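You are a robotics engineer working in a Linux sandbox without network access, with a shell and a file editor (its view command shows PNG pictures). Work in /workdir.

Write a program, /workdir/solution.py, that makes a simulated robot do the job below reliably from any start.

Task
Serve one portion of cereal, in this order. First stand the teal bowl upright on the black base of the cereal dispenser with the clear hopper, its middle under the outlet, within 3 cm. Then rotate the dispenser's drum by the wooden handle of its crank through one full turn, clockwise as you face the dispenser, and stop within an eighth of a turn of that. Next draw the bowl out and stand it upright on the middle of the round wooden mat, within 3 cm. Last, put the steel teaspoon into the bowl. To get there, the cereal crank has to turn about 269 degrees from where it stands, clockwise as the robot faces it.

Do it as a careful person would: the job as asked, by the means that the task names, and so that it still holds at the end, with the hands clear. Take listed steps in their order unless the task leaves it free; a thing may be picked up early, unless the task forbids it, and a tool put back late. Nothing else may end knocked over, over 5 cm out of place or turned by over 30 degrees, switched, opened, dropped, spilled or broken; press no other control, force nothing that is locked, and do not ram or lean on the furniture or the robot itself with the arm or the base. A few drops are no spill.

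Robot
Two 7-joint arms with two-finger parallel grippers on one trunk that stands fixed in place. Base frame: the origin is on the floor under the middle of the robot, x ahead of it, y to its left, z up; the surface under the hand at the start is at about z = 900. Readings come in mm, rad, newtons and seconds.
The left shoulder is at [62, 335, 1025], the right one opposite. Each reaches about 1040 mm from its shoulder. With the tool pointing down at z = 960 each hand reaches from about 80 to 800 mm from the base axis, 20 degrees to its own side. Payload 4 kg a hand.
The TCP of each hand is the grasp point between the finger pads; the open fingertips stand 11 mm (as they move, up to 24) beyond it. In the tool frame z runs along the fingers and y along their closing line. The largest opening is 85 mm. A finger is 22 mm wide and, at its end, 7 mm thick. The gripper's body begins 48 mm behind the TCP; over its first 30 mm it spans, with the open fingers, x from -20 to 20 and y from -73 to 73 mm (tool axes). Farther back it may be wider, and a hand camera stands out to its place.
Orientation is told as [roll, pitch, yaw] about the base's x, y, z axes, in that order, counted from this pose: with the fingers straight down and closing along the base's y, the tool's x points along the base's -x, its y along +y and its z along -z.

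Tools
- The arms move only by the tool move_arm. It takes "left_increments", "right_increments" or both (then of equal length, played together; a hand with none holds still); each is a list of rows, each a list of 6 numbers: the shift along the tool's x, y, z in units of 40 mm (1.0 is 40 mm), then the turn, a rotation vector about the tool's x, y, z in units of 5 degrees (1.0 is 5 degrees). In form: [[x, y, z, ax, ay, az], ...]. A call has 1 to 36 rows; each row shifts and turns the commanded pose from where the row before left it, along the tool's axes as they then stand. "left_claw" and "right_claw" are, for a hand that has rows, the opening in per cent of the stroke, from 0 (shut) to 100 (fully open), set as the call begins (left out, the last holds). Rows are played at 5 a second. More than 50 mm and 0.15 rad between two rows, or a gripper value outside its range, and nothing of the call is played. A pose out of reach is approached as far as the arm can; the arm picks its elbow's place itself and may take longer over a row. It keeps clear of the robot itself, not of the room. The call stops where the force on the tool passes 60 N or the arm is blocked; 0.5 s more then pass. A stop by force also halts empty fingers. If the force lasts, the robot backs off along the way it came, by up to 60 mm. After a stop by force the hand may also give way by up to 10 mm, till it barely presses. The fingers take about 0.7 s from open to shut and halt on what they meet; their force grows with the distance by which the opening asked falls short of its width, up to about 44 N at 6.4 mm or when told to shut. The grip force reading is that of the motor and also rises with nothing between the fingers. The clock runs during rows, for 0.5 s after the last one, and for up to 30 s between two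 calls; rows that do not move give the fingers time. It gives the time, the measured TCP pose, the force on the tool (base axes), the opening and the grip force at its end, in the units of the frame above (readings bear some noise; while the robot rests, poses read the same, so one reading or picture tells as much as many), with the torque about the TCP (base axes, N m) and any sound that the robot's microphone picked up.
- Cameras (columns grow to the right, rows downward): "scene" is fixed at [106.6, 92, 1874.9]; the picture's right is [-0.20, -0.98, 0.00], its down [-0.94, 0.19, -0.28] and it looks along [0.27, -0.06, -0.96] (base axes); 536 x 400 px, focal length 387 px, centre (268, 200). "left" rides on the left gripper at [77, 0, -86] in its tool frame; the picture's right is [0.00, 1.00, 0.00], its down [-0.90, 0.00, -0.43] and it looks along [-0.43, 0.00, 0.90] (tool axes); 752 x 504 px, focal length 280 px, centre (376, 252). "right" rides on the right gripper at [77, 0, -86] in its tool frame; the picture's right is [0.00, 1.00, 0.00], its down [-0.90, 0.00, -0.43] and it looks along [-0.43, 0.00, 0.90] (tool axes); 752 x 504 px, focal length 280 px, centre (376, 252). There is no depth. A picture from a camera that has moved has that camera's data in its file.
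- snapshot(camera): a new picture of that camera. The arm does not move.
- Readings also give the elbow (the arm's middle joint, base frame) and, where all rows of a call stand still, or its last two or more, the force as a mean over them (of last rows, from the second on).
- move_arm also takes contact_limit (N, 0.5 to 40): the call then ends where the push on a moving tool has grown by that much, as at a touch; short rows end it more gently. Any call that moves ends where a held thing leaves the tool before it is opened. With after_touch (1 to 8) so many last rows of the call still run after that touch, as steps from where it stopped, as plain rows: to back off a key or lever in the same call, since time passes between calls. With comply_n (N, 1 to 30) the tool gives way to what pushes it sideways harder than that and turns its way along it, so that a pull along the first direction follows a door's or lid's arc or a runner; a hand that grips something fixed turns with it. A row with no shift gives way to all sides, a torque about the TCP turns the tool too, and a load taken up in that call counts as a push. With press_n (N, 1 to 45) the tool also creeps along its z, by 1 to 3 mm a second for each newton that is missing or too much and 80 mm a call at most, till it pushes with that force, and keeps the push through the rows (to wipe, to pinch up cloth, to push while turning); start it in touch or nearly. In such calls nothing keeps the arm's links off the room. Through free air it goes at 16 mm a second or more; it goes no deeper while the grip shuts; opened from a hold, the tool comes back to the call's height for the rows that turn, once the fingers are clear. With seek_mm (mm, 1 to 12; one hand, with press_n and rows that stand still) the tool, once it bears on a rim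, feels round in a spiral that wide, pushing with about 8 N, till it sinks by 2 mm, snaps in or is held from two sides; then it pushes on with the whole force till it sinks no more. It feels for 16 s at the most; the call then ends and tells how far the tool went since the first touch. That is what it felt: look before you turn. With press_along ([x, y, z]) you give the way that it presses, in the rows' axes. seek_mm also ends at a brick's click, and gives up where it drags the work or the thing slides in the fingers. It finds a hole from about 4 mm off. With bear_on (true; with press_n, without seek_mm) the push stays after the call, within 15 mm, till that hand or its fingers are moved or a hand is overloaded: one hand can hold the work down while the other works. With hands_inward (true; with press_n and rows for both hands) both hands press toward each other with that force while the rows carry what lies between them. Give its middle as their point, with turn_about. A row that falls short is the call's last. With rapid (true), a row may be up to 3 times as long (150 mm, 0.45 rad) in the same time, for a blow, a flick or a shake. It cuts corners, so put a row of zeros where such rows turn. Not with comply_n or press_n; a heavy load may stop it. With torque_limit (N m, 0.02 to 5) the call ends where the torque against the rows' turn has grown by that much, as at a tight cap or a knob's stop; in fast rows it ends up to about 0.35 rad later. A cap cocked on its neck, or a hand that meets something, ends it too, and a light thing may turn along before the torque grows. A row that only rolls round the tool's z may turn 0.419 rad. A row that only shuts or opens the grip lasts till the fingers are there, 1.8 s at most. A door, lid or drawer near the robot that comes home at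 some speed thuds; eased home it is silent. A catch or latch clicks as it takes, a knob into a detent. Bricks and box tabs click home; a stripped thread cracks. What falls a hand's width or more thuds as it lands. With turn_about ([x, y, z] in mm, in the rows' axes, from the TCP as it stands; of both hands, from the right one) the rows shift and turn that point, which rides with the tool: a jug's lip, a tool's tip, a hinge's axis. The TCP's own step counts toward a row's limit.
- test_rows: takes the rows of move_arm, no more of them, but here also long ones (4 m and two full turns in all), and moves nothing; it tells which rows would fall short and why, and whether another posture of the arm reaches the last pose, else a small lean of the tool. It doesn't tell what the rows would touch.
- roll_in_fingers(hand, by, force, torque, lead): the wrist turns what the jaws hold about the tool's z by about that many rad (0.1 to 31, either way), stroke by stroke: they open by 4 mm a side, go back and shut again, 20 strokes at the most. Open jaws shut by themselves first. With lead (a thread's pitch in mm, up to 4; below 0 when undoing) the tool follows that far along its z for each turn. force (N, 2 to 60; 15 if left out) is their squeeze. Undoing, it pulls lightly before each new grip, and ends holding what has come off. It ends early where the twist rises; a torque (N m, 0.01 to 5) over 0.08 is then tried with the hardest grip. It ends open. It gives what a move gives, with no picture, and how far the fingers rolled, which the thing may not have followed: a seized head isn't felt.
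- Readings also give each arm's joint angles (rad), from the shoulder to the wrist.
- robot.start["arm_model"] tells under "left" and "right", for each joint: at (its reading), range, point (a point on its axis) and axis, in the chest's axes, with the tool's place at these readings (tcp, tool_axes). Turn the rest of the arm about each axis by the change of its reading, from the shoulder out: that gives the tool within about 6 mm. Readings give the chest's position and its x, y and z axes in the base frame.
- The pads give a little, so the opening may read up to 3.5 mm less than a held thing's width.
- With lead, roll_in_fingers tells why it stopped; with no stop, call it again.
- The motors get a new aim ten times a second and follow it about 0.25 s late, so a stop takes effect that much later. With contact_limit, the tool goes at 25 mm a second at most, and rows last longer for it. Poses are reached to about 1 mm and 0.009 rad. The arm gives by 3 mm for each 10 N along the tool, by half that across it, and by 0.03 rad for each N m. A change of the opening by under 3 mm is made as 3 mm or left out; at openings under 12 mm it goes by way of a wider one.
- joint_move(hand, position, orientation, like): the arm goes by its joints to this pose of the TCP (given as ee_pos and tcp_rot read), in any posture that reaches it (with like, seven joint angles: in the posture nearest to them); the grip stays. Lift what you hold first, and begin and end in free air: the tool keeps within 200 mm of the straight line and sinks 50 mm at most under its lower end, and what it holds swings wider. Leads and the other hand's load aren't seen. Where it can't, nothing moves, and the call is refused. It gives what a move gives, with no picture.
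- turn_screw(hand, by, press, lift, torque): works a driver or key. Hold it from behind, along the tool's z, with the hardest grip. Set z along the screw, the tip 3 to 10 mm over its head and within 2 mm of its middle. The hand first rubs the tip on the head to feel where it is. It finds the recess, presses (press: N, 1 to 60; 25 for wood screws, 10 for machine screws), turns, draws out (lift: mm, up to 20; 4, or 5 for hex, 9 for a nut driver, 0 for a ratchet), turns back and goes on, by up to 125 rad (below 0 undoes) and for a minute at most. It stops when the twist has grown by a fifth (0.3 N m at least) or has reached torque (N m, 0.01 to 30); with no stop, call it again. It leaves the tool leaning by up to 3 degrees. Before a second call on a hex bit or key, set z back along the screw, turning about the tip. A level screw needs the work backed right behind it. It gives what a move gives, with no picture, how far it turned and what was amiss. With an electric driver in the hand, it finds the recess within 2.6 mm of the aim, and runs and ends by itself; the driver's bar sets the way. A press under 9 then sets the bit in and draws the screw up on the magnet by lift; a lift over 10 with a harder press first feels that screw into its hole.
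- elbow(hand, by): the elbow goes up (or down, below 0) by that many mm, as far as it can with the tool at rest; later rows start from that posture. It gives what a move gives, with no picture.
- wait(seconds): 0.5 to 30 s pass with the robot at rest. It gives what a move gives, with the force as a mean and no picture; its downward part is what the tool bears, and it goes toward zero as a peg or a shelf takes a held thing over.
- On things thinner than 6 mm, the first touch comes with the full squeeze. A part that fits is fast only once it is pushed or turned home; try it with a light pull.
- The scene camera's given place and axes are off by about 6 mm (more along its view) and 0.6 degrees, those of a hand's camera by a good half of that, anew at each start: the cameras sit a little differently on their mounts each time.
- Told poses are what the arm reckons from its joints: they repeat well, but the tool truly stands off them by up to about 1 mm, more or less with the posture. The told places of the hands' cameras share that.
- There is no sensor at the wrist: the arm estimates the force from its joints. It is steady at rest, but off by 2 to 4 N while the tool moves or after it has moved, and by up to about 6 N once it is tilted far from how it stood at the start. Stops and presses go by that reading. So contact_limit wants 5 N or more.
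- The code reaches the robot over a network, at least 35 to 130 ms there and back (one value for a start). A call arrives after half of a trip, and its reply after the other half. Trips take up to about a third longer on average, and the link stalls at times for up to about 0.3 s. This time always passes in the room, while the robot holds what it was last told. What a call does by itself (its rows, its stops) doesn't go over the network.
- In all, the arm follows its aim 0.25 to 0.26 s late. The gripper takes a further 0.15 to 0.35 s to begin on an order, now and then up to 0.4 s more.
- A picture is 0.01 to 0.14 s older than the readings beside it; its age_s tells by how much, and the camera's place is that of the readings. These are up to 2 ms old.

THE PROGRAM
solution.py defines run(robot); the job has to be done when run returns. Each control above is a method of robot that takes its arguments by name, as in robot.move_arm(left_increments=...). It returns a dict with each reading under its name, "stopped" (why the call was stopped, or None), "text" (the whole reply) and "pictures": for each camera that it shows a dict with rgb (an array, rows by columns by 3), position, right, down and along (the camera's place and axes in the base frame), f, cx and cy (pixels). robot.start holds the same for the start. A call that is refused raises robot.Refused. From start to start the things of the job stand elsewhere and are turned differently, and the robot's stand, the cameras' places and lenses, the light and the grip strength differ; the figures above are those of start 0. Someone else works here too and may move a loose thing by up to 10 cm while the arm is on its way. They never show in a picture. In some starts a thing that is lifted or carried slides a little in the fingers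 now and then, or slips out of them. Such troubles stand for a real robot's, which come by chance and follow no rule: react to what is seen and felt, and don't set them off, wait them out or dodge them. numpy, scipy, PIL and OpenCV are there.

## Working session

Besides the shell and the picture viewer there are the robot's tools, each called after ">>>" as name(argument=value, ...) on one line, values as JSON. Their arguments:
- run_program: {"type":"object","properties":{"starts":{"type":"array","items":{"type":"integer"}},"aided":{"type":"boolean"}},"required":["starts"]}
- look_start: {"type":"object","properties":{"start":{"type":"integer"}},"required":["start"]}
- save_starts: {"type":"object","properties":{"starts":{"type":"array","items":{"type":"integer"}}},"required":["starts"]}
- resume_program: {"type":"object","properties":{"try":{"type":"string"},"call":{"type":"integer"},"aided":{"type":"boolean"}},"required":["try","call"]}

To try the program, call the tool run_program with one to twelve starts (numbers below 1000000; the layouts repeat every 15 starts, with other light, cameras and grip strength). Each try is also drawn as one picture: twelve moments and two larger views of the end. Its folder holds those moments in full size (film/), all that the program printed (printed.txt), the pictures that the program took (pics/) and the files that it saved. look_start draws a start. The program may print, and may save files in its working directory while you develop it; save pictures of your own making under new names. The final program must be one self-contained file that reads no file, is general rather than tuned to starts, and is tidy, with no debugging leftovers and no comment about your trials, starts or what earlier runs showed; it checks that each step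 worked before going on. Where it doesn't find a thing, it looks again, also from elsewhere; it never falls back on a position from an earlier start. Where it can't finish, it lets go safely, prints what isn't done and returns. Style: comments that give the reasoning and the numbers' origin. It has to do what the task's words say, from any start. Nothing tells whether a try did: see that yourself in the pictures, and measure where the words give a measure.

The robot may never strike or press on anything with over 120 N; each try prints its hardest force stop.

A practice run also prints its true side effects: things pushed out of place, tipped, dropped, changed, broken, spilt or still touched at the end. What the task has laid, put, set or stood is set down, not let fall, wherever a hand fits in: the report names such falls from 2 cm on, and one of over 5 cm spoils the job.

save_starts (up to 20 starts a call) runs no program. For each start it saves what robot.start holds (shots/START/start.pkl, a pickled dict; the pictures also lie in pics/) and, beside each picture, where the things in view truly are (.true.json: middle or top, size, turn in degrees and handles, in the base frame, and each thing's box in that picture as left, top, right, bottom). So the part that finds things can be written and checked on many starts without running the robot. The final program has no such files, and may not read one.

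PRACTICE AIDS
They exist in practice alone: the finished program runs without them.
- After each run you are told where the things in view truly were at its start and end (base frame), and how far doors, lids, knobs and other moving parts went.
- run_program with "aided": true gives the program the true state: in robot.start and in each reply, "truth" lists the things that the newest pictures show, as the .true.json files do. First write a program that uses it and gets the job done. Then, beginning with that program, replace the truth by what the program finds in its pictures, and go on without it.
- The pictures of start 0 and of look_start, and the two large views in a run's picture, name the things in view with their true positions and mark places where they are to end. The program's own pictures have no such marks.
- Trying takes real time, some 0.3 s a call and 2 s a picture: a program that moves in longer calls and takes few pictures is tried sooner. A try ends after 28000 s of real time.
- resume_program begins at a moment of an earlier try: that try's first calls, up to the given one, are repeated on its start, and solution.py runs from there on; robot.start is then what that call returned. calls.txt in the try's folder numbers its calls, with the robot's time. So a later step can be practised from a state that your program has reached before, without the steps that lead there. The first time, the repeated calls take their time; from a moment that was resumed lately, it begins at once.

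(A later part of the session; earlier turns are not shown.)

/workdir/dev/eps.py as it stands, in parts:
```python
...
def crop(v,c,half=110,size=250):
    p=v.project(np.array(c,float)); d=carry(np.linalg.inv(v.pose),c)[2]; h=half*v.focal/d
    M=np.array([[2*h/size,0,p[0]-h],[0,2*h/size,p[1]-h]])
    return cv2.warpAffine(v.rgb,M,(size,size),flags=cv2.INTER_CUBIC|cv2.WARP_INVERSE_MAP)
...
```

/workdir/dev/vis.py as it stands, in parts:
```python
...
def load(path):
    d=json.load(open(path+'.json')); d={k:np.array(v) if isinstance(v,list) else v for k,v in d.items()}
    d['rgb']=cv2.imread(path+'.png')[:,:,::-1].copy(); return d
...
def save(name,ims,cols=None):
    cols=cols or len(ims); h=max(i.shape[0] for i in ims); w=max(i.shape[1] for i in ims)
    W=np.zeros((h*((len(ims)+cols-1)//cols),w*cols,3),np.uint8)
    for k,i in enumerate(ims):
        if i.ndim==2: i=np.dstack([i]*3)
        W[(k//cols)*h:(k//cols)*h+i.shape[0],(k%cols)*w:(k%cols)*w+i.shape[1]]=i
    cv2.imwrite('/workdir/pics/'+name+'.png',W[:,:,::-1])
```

View /tmp/m141.png

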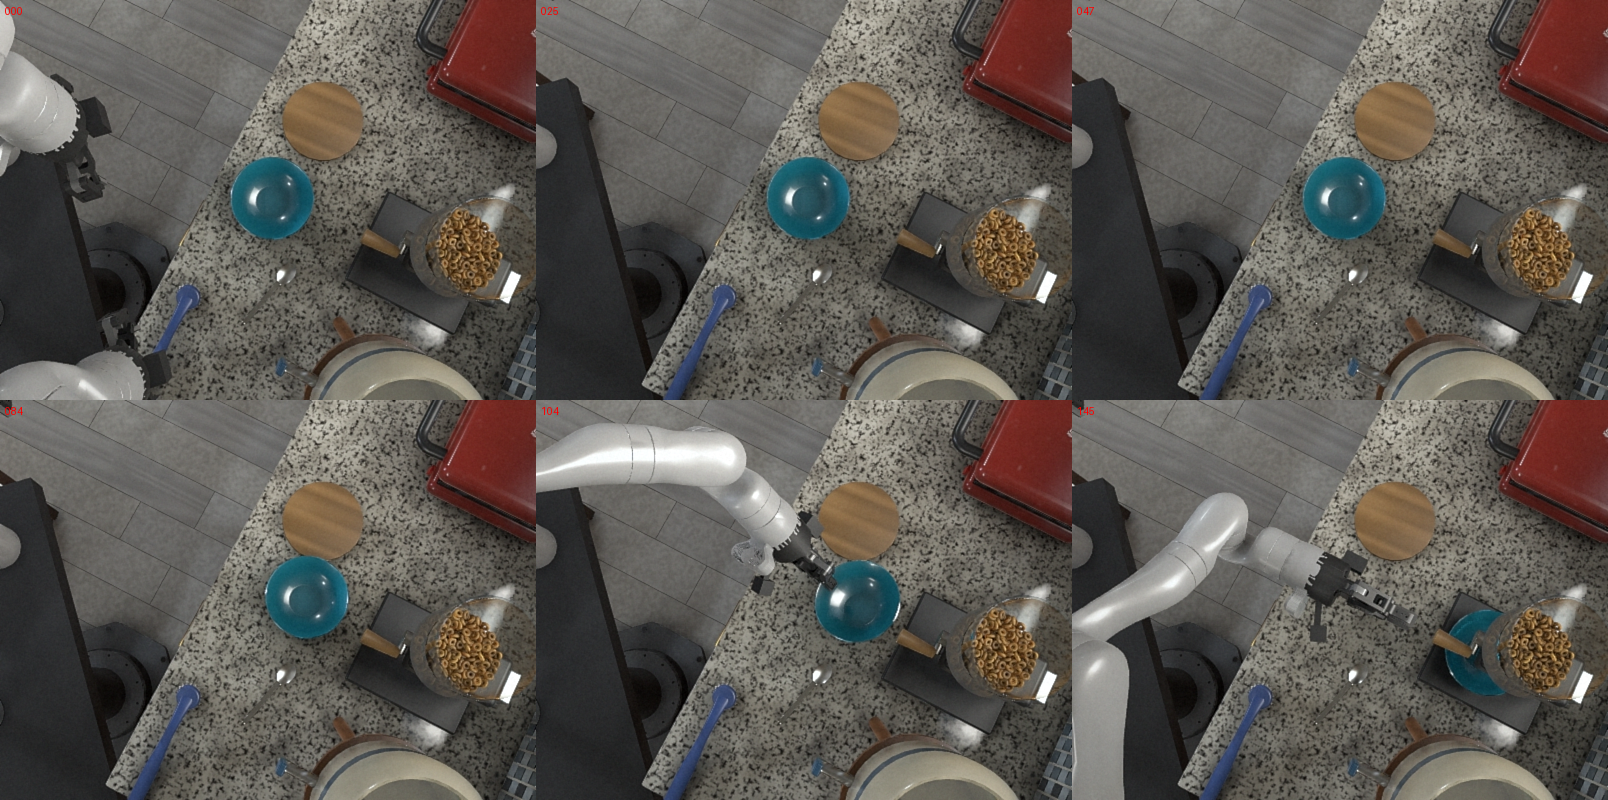

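View /tmp/mend.png

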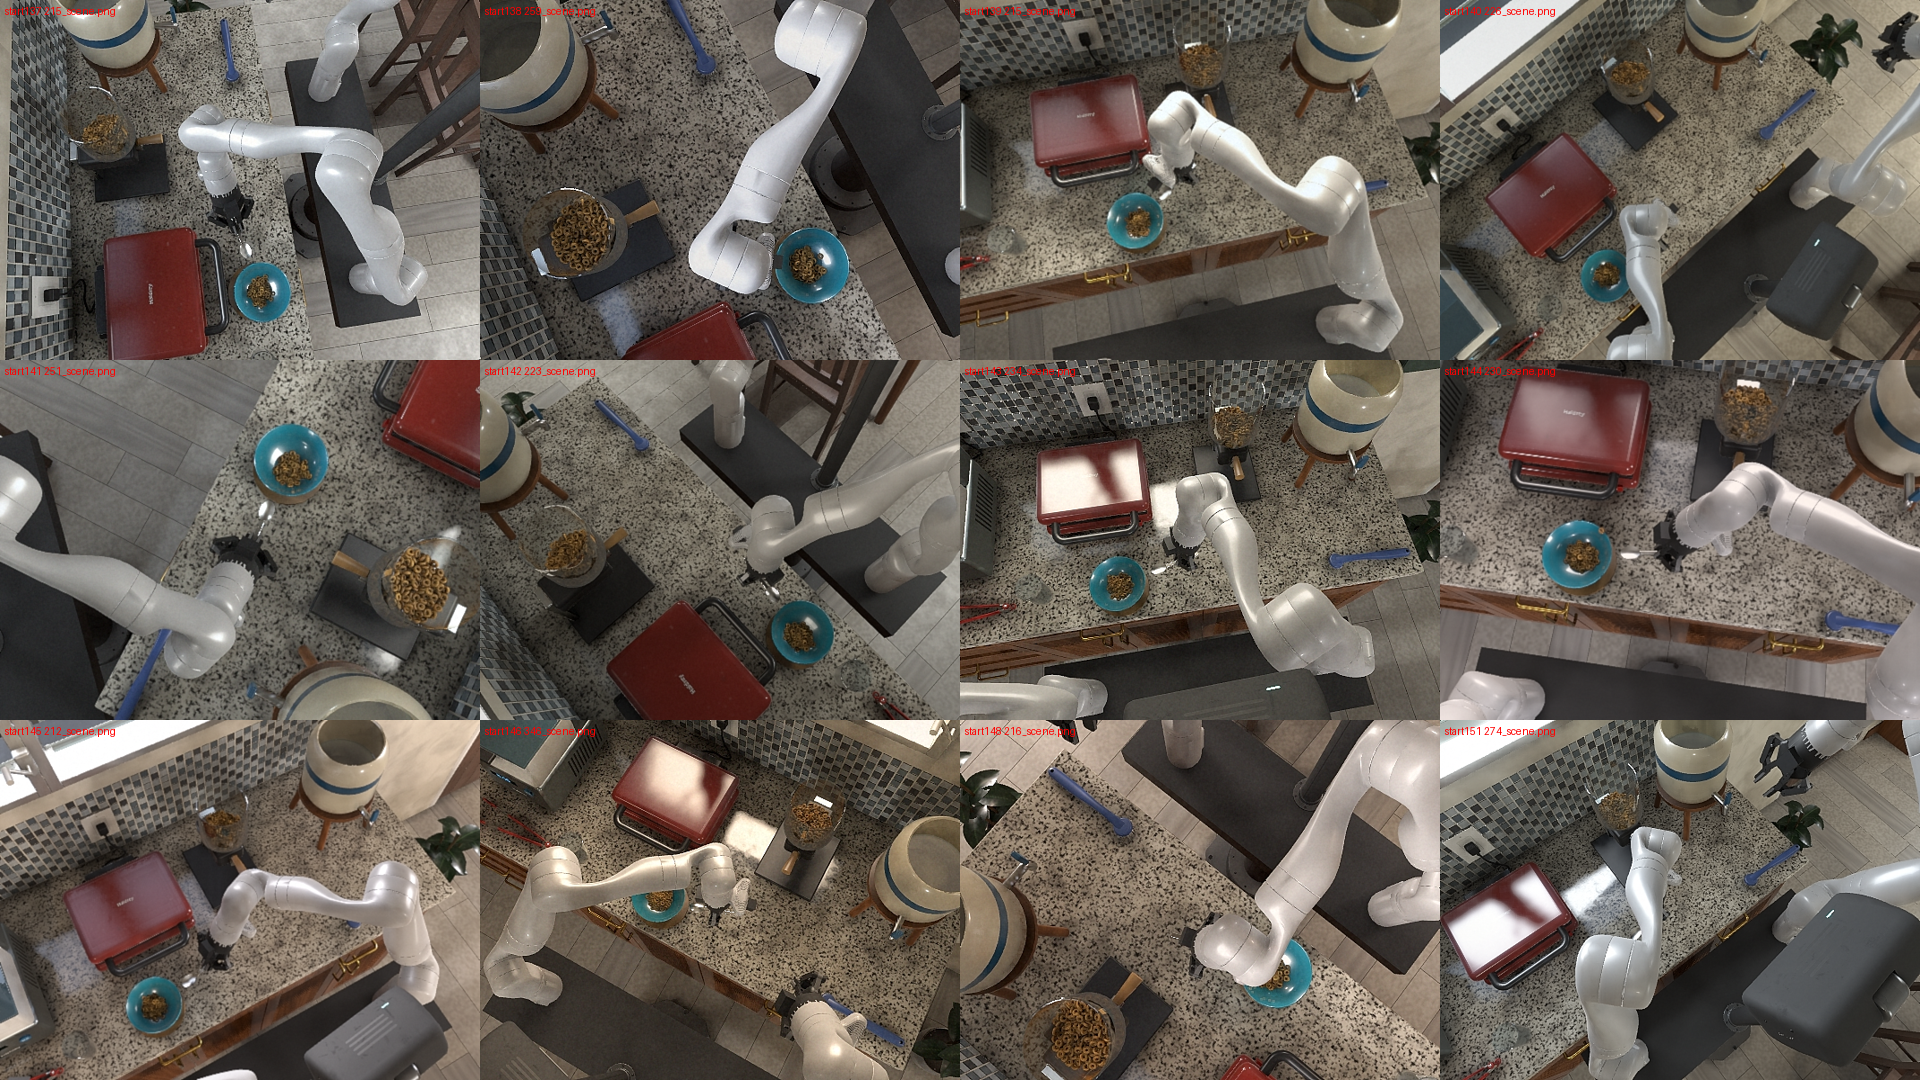

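```bash
cd /workdir; sed -n 1490,1590p solution.py; sed -n 1735,1779p solution.py; for d in runs/022_start*; do echo "== $d"; cat $d/printed.txt; done; ls shots | head -30; ls shots/$(ls shots | head -1) shots/$(ls shots | head -1)/pics
```

```text
    def crank_pose(self, angle, roll):
        """The tool round the handle's outer 33 mm, turning with it. At roll 0 the camera lies
        outward and the fingers shut along the handle's way."""
        outward = handle_place(angle + roll, 0) - AXLE_Z * UP
        return self.room.dispenser @ frame(handle_place(angle, HANDLE_END + 10), X, outward)

    def crank_arc(self, goal, roll):
        count = 2 + int(abs(goal - self.room.crank) / 0.1)
        return [self.crank_pose(angle, roll) for angle in np.linspace(self.room.crank, goal, count)]

    def crank_done(self):
        """How far the crank has come from its first stand, counted from -45 to 315 degrees."""
        return (self.room.crank - self.crank_start + pi / 4) % (2 * pi) - pi / 4

    def turn_crank(self):
        room = self.room
        if self.attempt:
            self.measure_dispenser()
        self.rest()
        left_to_turn = CRANK_TURN - self.crank_done()

        def options():
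            for off, half, arm in itertools.product((0, -20, 20, -40, 40, -65, 65, 90), (0, 180), self.arms[::-1]):
                roll = radians(off + half)
                arc = self.crank_arc(room.crank + left_to_turn, roll)
                ends = backed(arc[0], 70), backed(arc[-1], 70)
                # The hand's own grip on the handle is no collision: only its body counts.
                if room.sweep(arc + list(ends), hand_balls(CRANK_GAP)[hand_balls(0)[:, 2] < -30]) > 8:
                    yield arm, [ends[0], backed(arc[0], 45), *arc[::2], arc[-1], ends[1]], roll
        arm, _, roll = self.begin(options, CRANK_GAP)
        bowl = self.eyes.bowl(self.eyes.look())
        if bowl is not None and apart(under_rim(bowl), room.bowl) > 25:
            raise Undone("the bowl has been moved from under the outlet")
        arc = self.crank_arc(room.crank + left_to_turn, roll)
        try:
            arm.move([backed(arc[0], 45)], rest=0)
            if arm.move([arc[0]], step=12, touch=8):
                raise Trouble("the fingers met the crank before they were round its handle")
            # The handle is 20 mm thick; a little under that gives the lightest grip, about 20 N.
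            arm.fingers(17.5)
            if not 18.5 < arm.gap < 26:
                raise Trouble("the fingers did not shut on the crank's handle")
            arm.move(arc)
            room.crank += left_to_turn
        finally:
            arm.fingers(CRANK_GAP)
            arm.move([backed(arm.pose, 70)], step=20)
        self.check_crank()

    def check_crank(self):
        self.measure_dispenser()
        # Half of the 45 degrees allowed are left for the error of two measured angles.
        if abs(self.crank_done() - CRANK_TURN) > radians(22):
            raise Trouble(f"the crank has turned {math.degrees(self.crank_done()):.0f} degrees")

    # ---------------------------------------------------------- the spoon

    def spoon_grips(self, spoon, holds, leans, height, gap):
        """The ways (clearance, arm, grip, lean, approach) to take the spoon from a height above it."""
        for hold, side, lean in itertools.product(holds, (1, -1), np.radians(leans)):
            grip = spoon_grip(side, lean, hold)
            hand = spoon_at(*spoon_key(spoon)) @ grip
            approach = [backed(raised(hand, height), 60), raised(hand, height)]
            free = self.room.sweep([*approach, hand], hand_balls(gap))
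            for arm in self.arms if free > 3 else ():
                if arm.postures(hand) and arm.postures(approach[0]):
                    yield free, arm, grip, lean, approach

    def serving_keys(self, spoon, first, turned, via=None):
        """Key rows from the counter into the bowl: low across, head first over the rim, then head down.

        On the way the spoon is turned by an angle from its first heading, the one it had when planned.
        """
        room, start, yaw = self.room, spoon_key(spoon), first + turned
        start[3] = first + wrap(start[3] - first)  # a closer look must not add a whole lap to that
        inside, near = carry(standing(*room.bowl, yaw), [[36, 0, 0], [RIM_R + SPOON_HOLD + 15, 0, 0]])[:, :2]
        # 45 mm clears the low things on a counter, such as a brush.
        low, high = room.top + 45, room.mat[2] + RIM_Z + 12
        keys = [start, [*start[:2], low, start[3], 0]]
        if via is not None:
            keys.append([*carry(room.dispenser, via)[:2], low, start[3], 0])
        # In the end the head is on the cereal, 12 mm over the bottom, and the handle just over the rim.
        return keys + [[*near, low, yaw, 0], [*near, high, yaw, 0], [*inside, high, yaw, 0],
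                       *([*inside, room.mat[2] + z, yaw, SPOON_RISE] for z in (56, 46))]

    def serving_options(self, spoon):
        room, first = self.room, heading(spoon)
        # It comes from the bare counter before the dispenser, away from the counter's edge.
        x, y, _ = carry(room.dispenser, [OPEN_COUNTER, 0, 0]) - room.bowl
        inland = wrap(math.atan2(y, x) - first)
        turns = [(off, inland + off + laps) for off in np.radians([0, 15, -15, 30, -30, 55, -55])
                 for laps in (0, -2 * pi, 2 * pi) if abs(inland + off + laps) < radians(250)]
        choices, balls = [], hand_balls(SPOON_GAP)
        grips = self.spoon_grips(spoon, [SPOON_HOLD], range(-36, 37, 12), 50, SPOON_GAP)
        for (at_spoon, arm, grip, lean, approach), (off, turned) in itertools.product(grips, turns):
            near, *ends = (spoon_at(*key) @ grip for key in self.serving_keys(spoon, first, turned)[-5::2])
            at_bowl = room.sweep(ends, balls, False)
            if at_bowl > 10 and arm.postures(ends[1]):
                # The nearer the counter's edge, the likelier a spoon that slips falls to the floor.
                outward = max(0, OPEN_COUNTER - 40 - (np.linalg.inv(room.dispenser) @ near)[0, 3])
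                cost = (2.5 * abs(off) + 0.25 * abs(turned) + 5 * abs(lean) + 2 * (1 + ends[1][2, 2])
        room = self.room
        self.rest()
        back = math.atan2(-room.bowl[1], -room.bowl[0]) + self.aside * radians(50)
        directions = [(back + radians(turned), radians(elevation))
                      for elevation in (70, 60, 50) for turned in (0, 30, -30)]
        views = self.look_at(room.bowl + 30 * UP, 280, directions)
        self.rest()
        return self.eyes.spoon_in_bowl(views[0], self.check_bowl(views, room.mat, "the mat's middle", Undone))

    def spoon_into_bowl(self):
        # A spoon that slipped out of the fingers may have come to lie in the bowl.
        if self.attempt and self.served():
            return
        spoon, flat = self.find_spoon()
        if not (flat and self.serve_spoon(spoon)):
            self.clear_spoon(spoon)
            raise Trouble("the spoon lay awkwardly and had to be laid in the open first")
        if not self.served():
            raise Trouble("the spoon is not seen in the bowl")


def run(robot):
    job = Job(robot)
    steps = (("look over the counter", job.survey),
             ("stand the bowl under the outlet", job.bowl_under_outlet),
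             ("turn the crank", job.turn_crank),
             ("stand the bowl on the mat", job.bowl_onto_mat),
             ("put the spoon into the bowl", job.spoon_into_bowl),
             ("check the crank once more", job.check_crank))
    index, failures = 0, [0] * len(steps)
    while index < len(steps) and max(failures) < ATTEMPTS:
        name, step = steps[index]
        job.attempt = failures[index]
        try:
            step()
            index += 1
        except (Trouble, robot.Refused) as trouble:
            print(f"Trying to {name}: {trouble}.")
            failures[index] += 1
            if isinstance(trouble, Undone):
                index -= 1
    # Every step lets go of what it holds, however it ends; here the hands only go clear.
    with contextlib.suppress(Trouble):
        job.rest()
    print("Done." if index == len(steps) else "Not done: " + "; ".join(name for name, _ in steps[index:]) + ".")
== runs/022_start137
Done.
== runs/022_start138
Trying to put the spoon into the bowl: the right arm was stopped (stopped in row 7 (right hand): the held thing left the tool).
Done.
== runs/022_start139
Done.
== runs/022_start140
Done.
== runs/022_start141
Trying to stand the bowl under the outlet: the bowl is not where it was seen.
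Done.
== runs/022_start142
Done.
== runs/022_start143
Done.
== runs/022_start144
Done.
== runs/022_start145
Done.
== runs/022_start146
Trying to put the spoon into the bowl: the right arm was stopped (stopped in row 15 (right hand): the held thing left the tool).
Trying to put the spoon into the bowl: the left arm was stopped (stopped in row 11 (left hand): the held thing left the tool).
Trying to put the spoon into the bowl: the spoon lay awkwardly and had to be laid in the open first.
Done.
== runs/022_start148
Done.
== runs/022_start151
Trying to put the spoon into the bowl: the left arm was stopped (stopped in row 8 (left hand): the held thing left the tool).
Done.
0
1
10
11
12
13
14
2
3
4
5
6
7
8
9
shots/0:
pics
start.pkl

shots/0/pics:
000_left.json
000_left.png
000_left.true.json
000_right.json
000_right.png
000_right.true.json
000_scene.json
000_scene.png
000_scene.true.json
```

```bash
cd /workdir; python3 - <<'E'
from PIL import Image, ImageDraw
import glob, json
ds=sorted(glob.glob('runs/022_start*'))
W=Image.new('RGB',(480*4,360*3))
for i,d in enumerate(ds):
    f=sorted(glob.glob(d+'/film/*.png'))[-1]
    im=Image.open(f).convert('RGB'); print(d,im.size)
    im=im.resize((480,360)); ImageDraw.Draw(im).text((5,5),d[-8:]+' '+f.split('/')[-1],fill=(255,0,0))
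    W.paste(im,((i%4)*480,(i//4)*360))
W.save('/tmp/mend.png')
j=json.load(open('shots/0/pics/000_scene.true.json'))
print(json.dumps(j)[:2500])
E
```

```text
runs/022_start137 (640, 400)
runs/022_start138 (640, 400)
runs/022_start139 (640, 400)
runs/022_start140 (640, 400)
runs/022_start141 (640, 400)
runs/022_start142 (640, 400)
runs/022_start143 (640, 400)
runs/022_start144 (640, 400)
runs/022_start145 (640, 400)
runs/022_start146 (640, 400)
runs/022_start148 (640, 400)
runs/022_start151 (640, 400)
{"time_s": 0.0, "things": [{"name": "cereal bowl", "centre": [310.0, 65.0, 930.0], "size": [144.0, 144.0, 59.0], "yaw": 164.0, "tilt": 0, "foot_top_z": [900.0, 959.0], "box": [235, 194, 294, 251]}, {"name": "spot under the cereal dispenser", "top": [609.0, 20.0, 912.0], "size": [30.0, 30.0], "yaw": -90.0}, {"name": "cereal crank", "centre": [537.0, 1.0, 1063.0], "handles": [[521.0, -6.0, 1062.0]], "moves": "turns", "axis": [1.0, 0.0, 0.0], "pivot": [569.0, 20.0, 1063.0], "now": 91.2, "shut_open": [0.0, 360.0], "box": [256, 100, 283, 131]}, {"name": "trivet", "centre": [304.0, 263.0, 905.0], "size": [150.0, 150.0, 10.0], "yaw": -12.0, "tilt": 0, "foot_top_z": [900.0, 910.0], "box": [158, 217, 218, 274]}, {"name": "teaspoon", "centre": [372.0, -154.0, 903.0], "size": [128.0, 26.0, 6.0], "yaw": -178.0, "tilt": 0, "foot_top_z": [900.0, 906.0], "box": [333, 166, 353, 213]}, {"name": "crock spigot", "centre": [419.0, -300.0, 1128.0], "handles": [[419.0, -300.0, 1138.0]], "moves": "turns", "axis": [0.0, -1.0, 0.0], "pivot": [420.0, -300.0, 1107.0], "now": 0.0, "shut_open": [0.0, 70.0], "box": [414, 118, 426, 129]}, {"name": "water crock", "centre": [549.0, -300.0, 1078.0], "size": [220.0, 282.0, 363.0], "yaw": -90.0, "tilt": 0, "foot_top_z": [897.0, 1260.0], "box": [334, 0, 470,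 138]}, {"name": "dish brush", "centre": [289.0, -320.0, 920.0], "size": [250.0, 50.0, 39.0], "yaw": 90.0, "tilt": 0, "foot_top_z": [900.0, 939.0], "handles": [[290.0, -385.0, 913.0]], "box": [365, 192, 459, 222]}, {"name": "sandwich press switch", "centre": [439.0, 270.0, 928.0], "handles": [[437.0, 270.0, 921.0]], "moves": "turns", "axis": [0.0, -1.0, 0.0], "pivot": [441.0, 270.0, 928.0], "now": -7.0, "shut_open": [-7.0, 7.0]}, {"name": "cereal dispenser", "centre": [627.0, 20.0, 1080.0], "size": [180.0, 215.0, 360.0], "yaw": -90.0, "tilt": 0, "foot_top_z": [900.0, 1260.0], "box": [220, 4, 298, 155]}, {"name": "sandwich press plate", "centre": [553.0, 380.0, 993.0], "handles": [[393.0, 380.0, 985.0]], "moves": "turns", "axis": [0.0, 1.0, 0.0], "pivot": [694.0, 380.0, 971.0], "now": -0.0, "shut_open": [0.0, 100.0], "box": [53, 110, 156, 213]}, {"name": "water cupboard drawer", "centre": [409.0, -178.0, 771.0], "handles": [[165.0, -178.0, 790.0]], "moves": "slides", "axis": [-1.0, 0.0, 0.0], "now": 0.0, "shut_open": [0.0, 406.0], "box": [336, 256, 382, 273]}, {"name": "sandwich press", "centre": [576.0, 380.0, 934.0], "size": [300.0, 263.0, 67.0], "yaw": -90.0, "tilt": 0, "foot_top_z": [90
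```

View /tmp/mend.png

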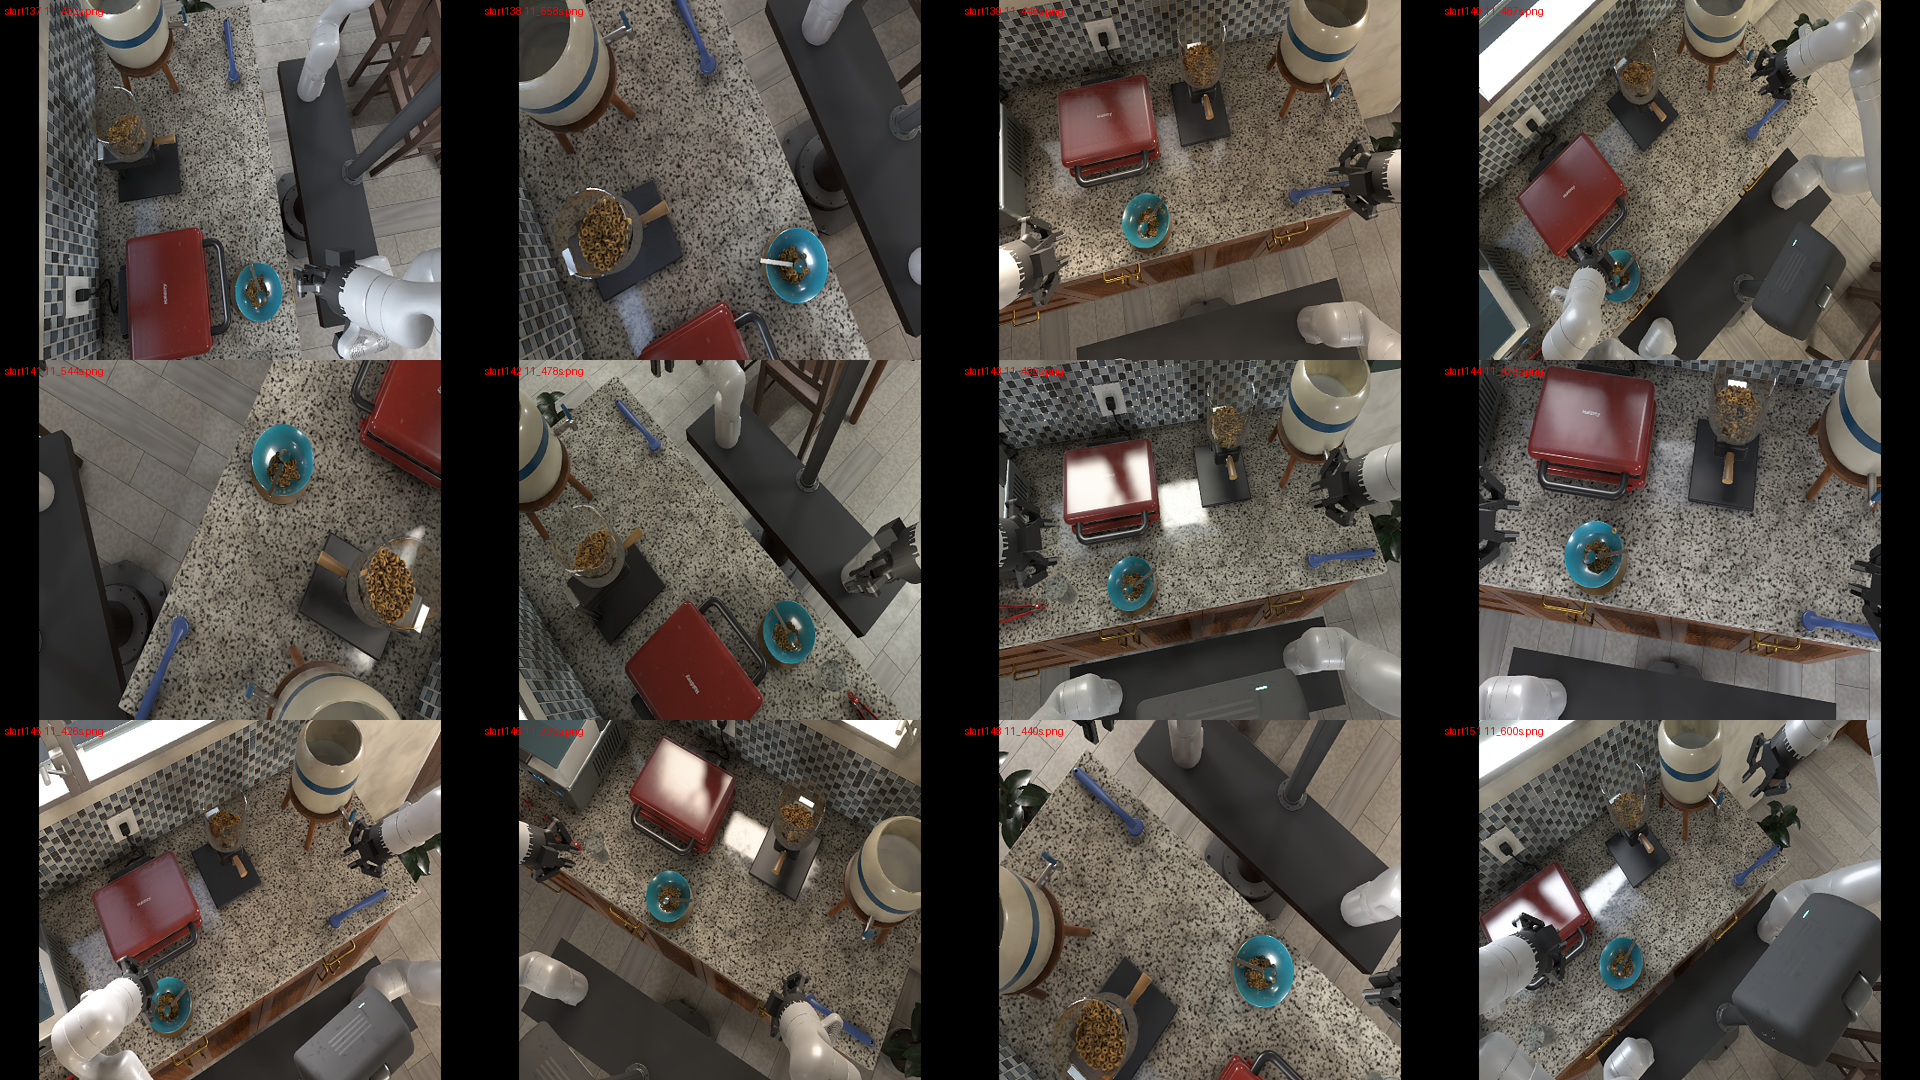

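```bash
cd /workdir; python3 - <<'E'
import json,glob
for s in range(15):
    for f in glob.glob(f'shots/{s}/pics/*.true.json'):
        t=[x for x in json.load(open(f))['things'] if x['name']=='cereal crank']
        if t: print(s,t[0]['now'],t[0]['handles'],t[0]['pivot']); break
from PIL import Image
print(sorted(glob.glob('runs/022_start144/pics/*.png'))[-14:])
fs=sorted(glob.glob('runs/022_start144/pics/*.png'))
W=Image.new('RGB',(1504,1008))
im=Image.open(sorted(glob.glob('runs/022_start144/pics/*scene.png'))[-1]).convert('RGB').crop((80,150,231,270)).resize((752,504),Image.LANCZOS)
W.paste(im,(0,0))
for i,f in enumerate([f for f in fs if 'scene' not in f][-3:]):
    W.paste(Image.open(f).convert('RGB'),(((i+1)%2)*752,((i+1)//2)*504))
W.save('/tmp/z144.png')
E
```

```text
0 91.2 [[521.0, -6.0, 1062.0]] [569.0, 20.0, 1063.0]
1 91.2 [[472.0, -62.0, 1062.0]] [520.0, -36.0, 1063.0]
2 91.2 [[610.0, -106.0, 1062.0]] [658.0, -80.0, 1063.0]
3 91.2 [[654.0, -106.0, 1062.0]] [702.0, -80.0, 1063.0]
4 91.2 [[622.0, -110.0, 1062.0]] [670.0, -84.0, 1063.0]
5 91.2 [[509.0, -106.0, 1062.0]] [557.0, -80.0, 1063.0]
6 91.2 [[702.0, -107.0, 1062.0]] [754.0, -122.0, 1063.0]
7 91.2 [[572.0, -172.0, 1062.0]] [620.0, -146.0, 1063.0]
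8 91.2 [[522.0, -184.0, 1062.0]] [570.0, -158.0, 1063.0]
9 91.2 [[542.0, -106.0, 1062.0]] [590.0, -80.0, 1063.0]
10 91.2 [[522.0, -99.0, 1062.0]] [570.0, -73.0, 1063.0]
11 91.2 [[622.0, -184.0, 1062.0]] [670.0, -158.0, 1063.0]
12 91.2 [[672.0, -187.0, 1062.0]] [720.0, -161.0, 1063.0]
13 91.2 [[572.0, -46.0, 1062.0]] [620.0, -20.0, 1063.0]
14 91.2 [[672.0, -79.0, 1062.0]] [720.0, -53.0, 1063.0]
['runs/022_start144/pics/198_left.png', 'runs/022_start144/pics/203_right.png', 'runs/022_start144/pics/205_right.png', 'runs/022_start144/pics/209_left.png', 'runs/022_start144/pics/210_right.png', 'runs/022_start144/pics/211_scene.png', 'runs/022_start144/pics/218_right.png', 'runs/022_start144/pics/220_right.png', 'runs/022_start144/pics/228_left.png', 'runs/022_start144/pics/229_right.png', 'runs/022_start144/pics/230_scene.png', 'runs/022_start144/pics/243_left.png', 'runs/022_start144/pics/251_left.png', 'runs/022_start144/pics/260_right.png']
```

View /tmp/z144.png

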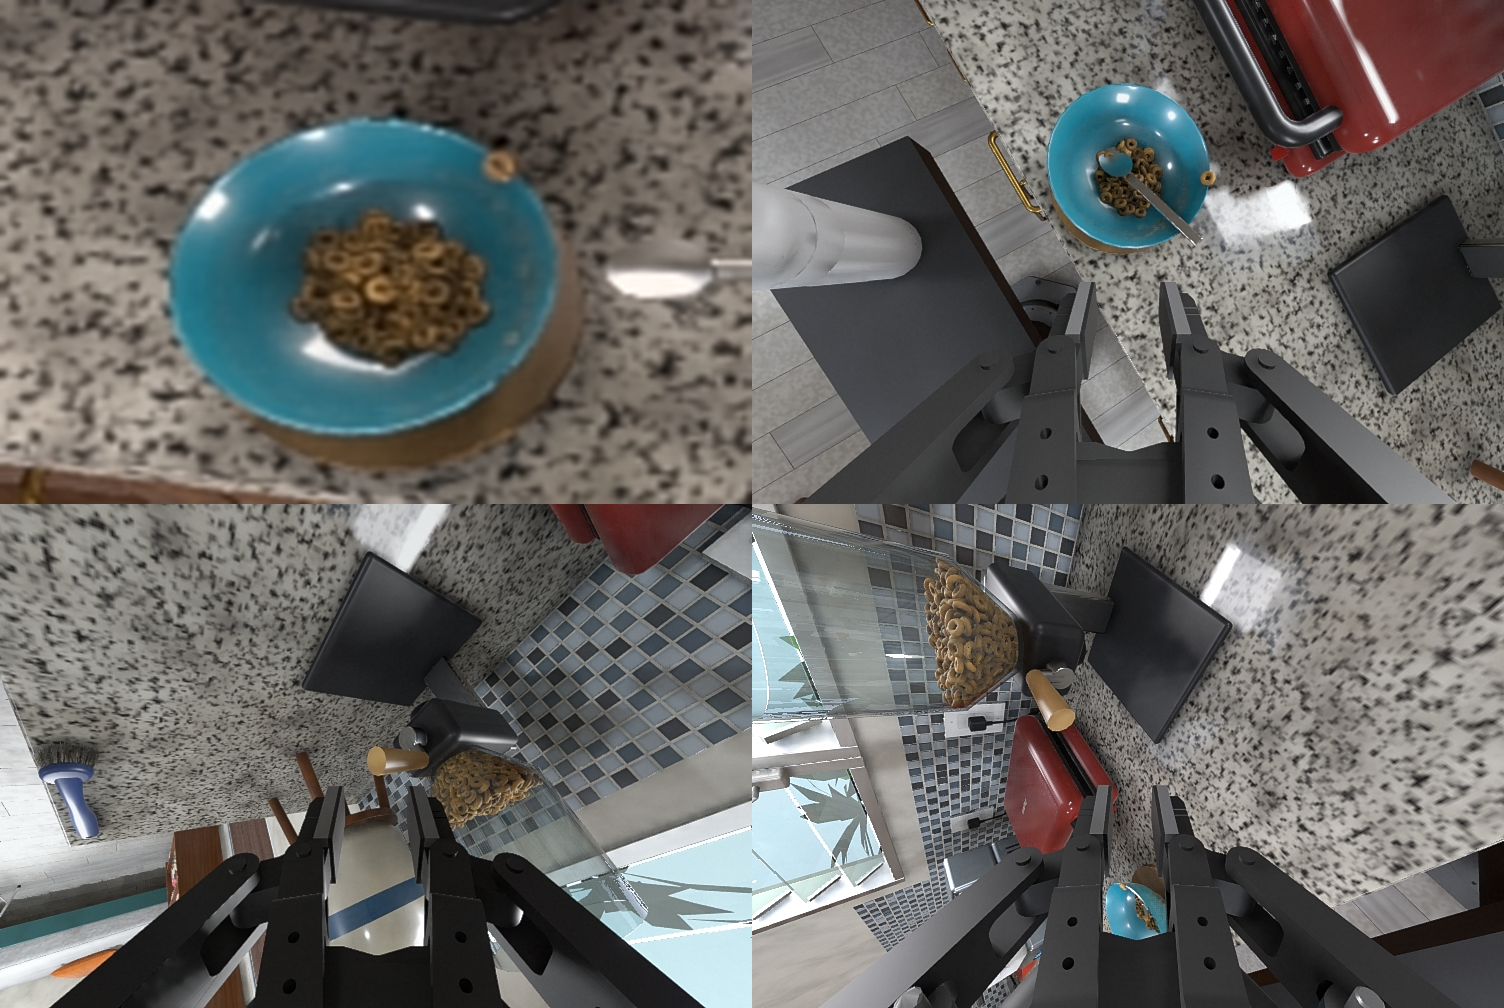

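```bash
cd /workdir; grep -n -A14 "def check_bowl" solution.py; grep -n "check_bowl" solution.py; python3 -m py_compile solution.py && echo compiles; for d in runs/022_start*; do cmp $d/solution.py solution.py; done; echo same-file-checked
```

```text
1439:    def check_bowl(self, views, place, name, failure=Trouble):
1440-        """The pose of the bowl, which must stand upright at a place, well within the 30 mm allowed."""
1441-        bowl = self.eyes.bowl(views)
1442-        if bowl is None:
1443-            bowl = self.find_bowl()
1444-        self.room.bowl = under_rim(bowl)
1445-        off, tilt = apart(self.room.bowl, place), math.degrees(leaning(bowl))
1446-        if off > 21 or tilt > 6:
1447-            raise failure(f"the bowl stands {off:.0f} mm from {name} and leans {tilt:.0f} degrees")
1448-        return bowl
1449-
1450-    def bowl_under_outlet(self):
1451-        room = self.room
1452-
1453-        def moved():
1439:    def check_bowl(self, views, place, name, failure=Trouble):
1461:        self.check_bowl(self.measure_dispenser(), room.dispenser[:3, 3], "the outlet")
1486:        self.check_bowl(views, room.mat, "the mat's middle")
1742:        return self.eyes.spoon_in_bowl(views[0], self.check_bowl(views, room.mat, "the mat's middle", Undone))
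compiles
same-file-checked
```

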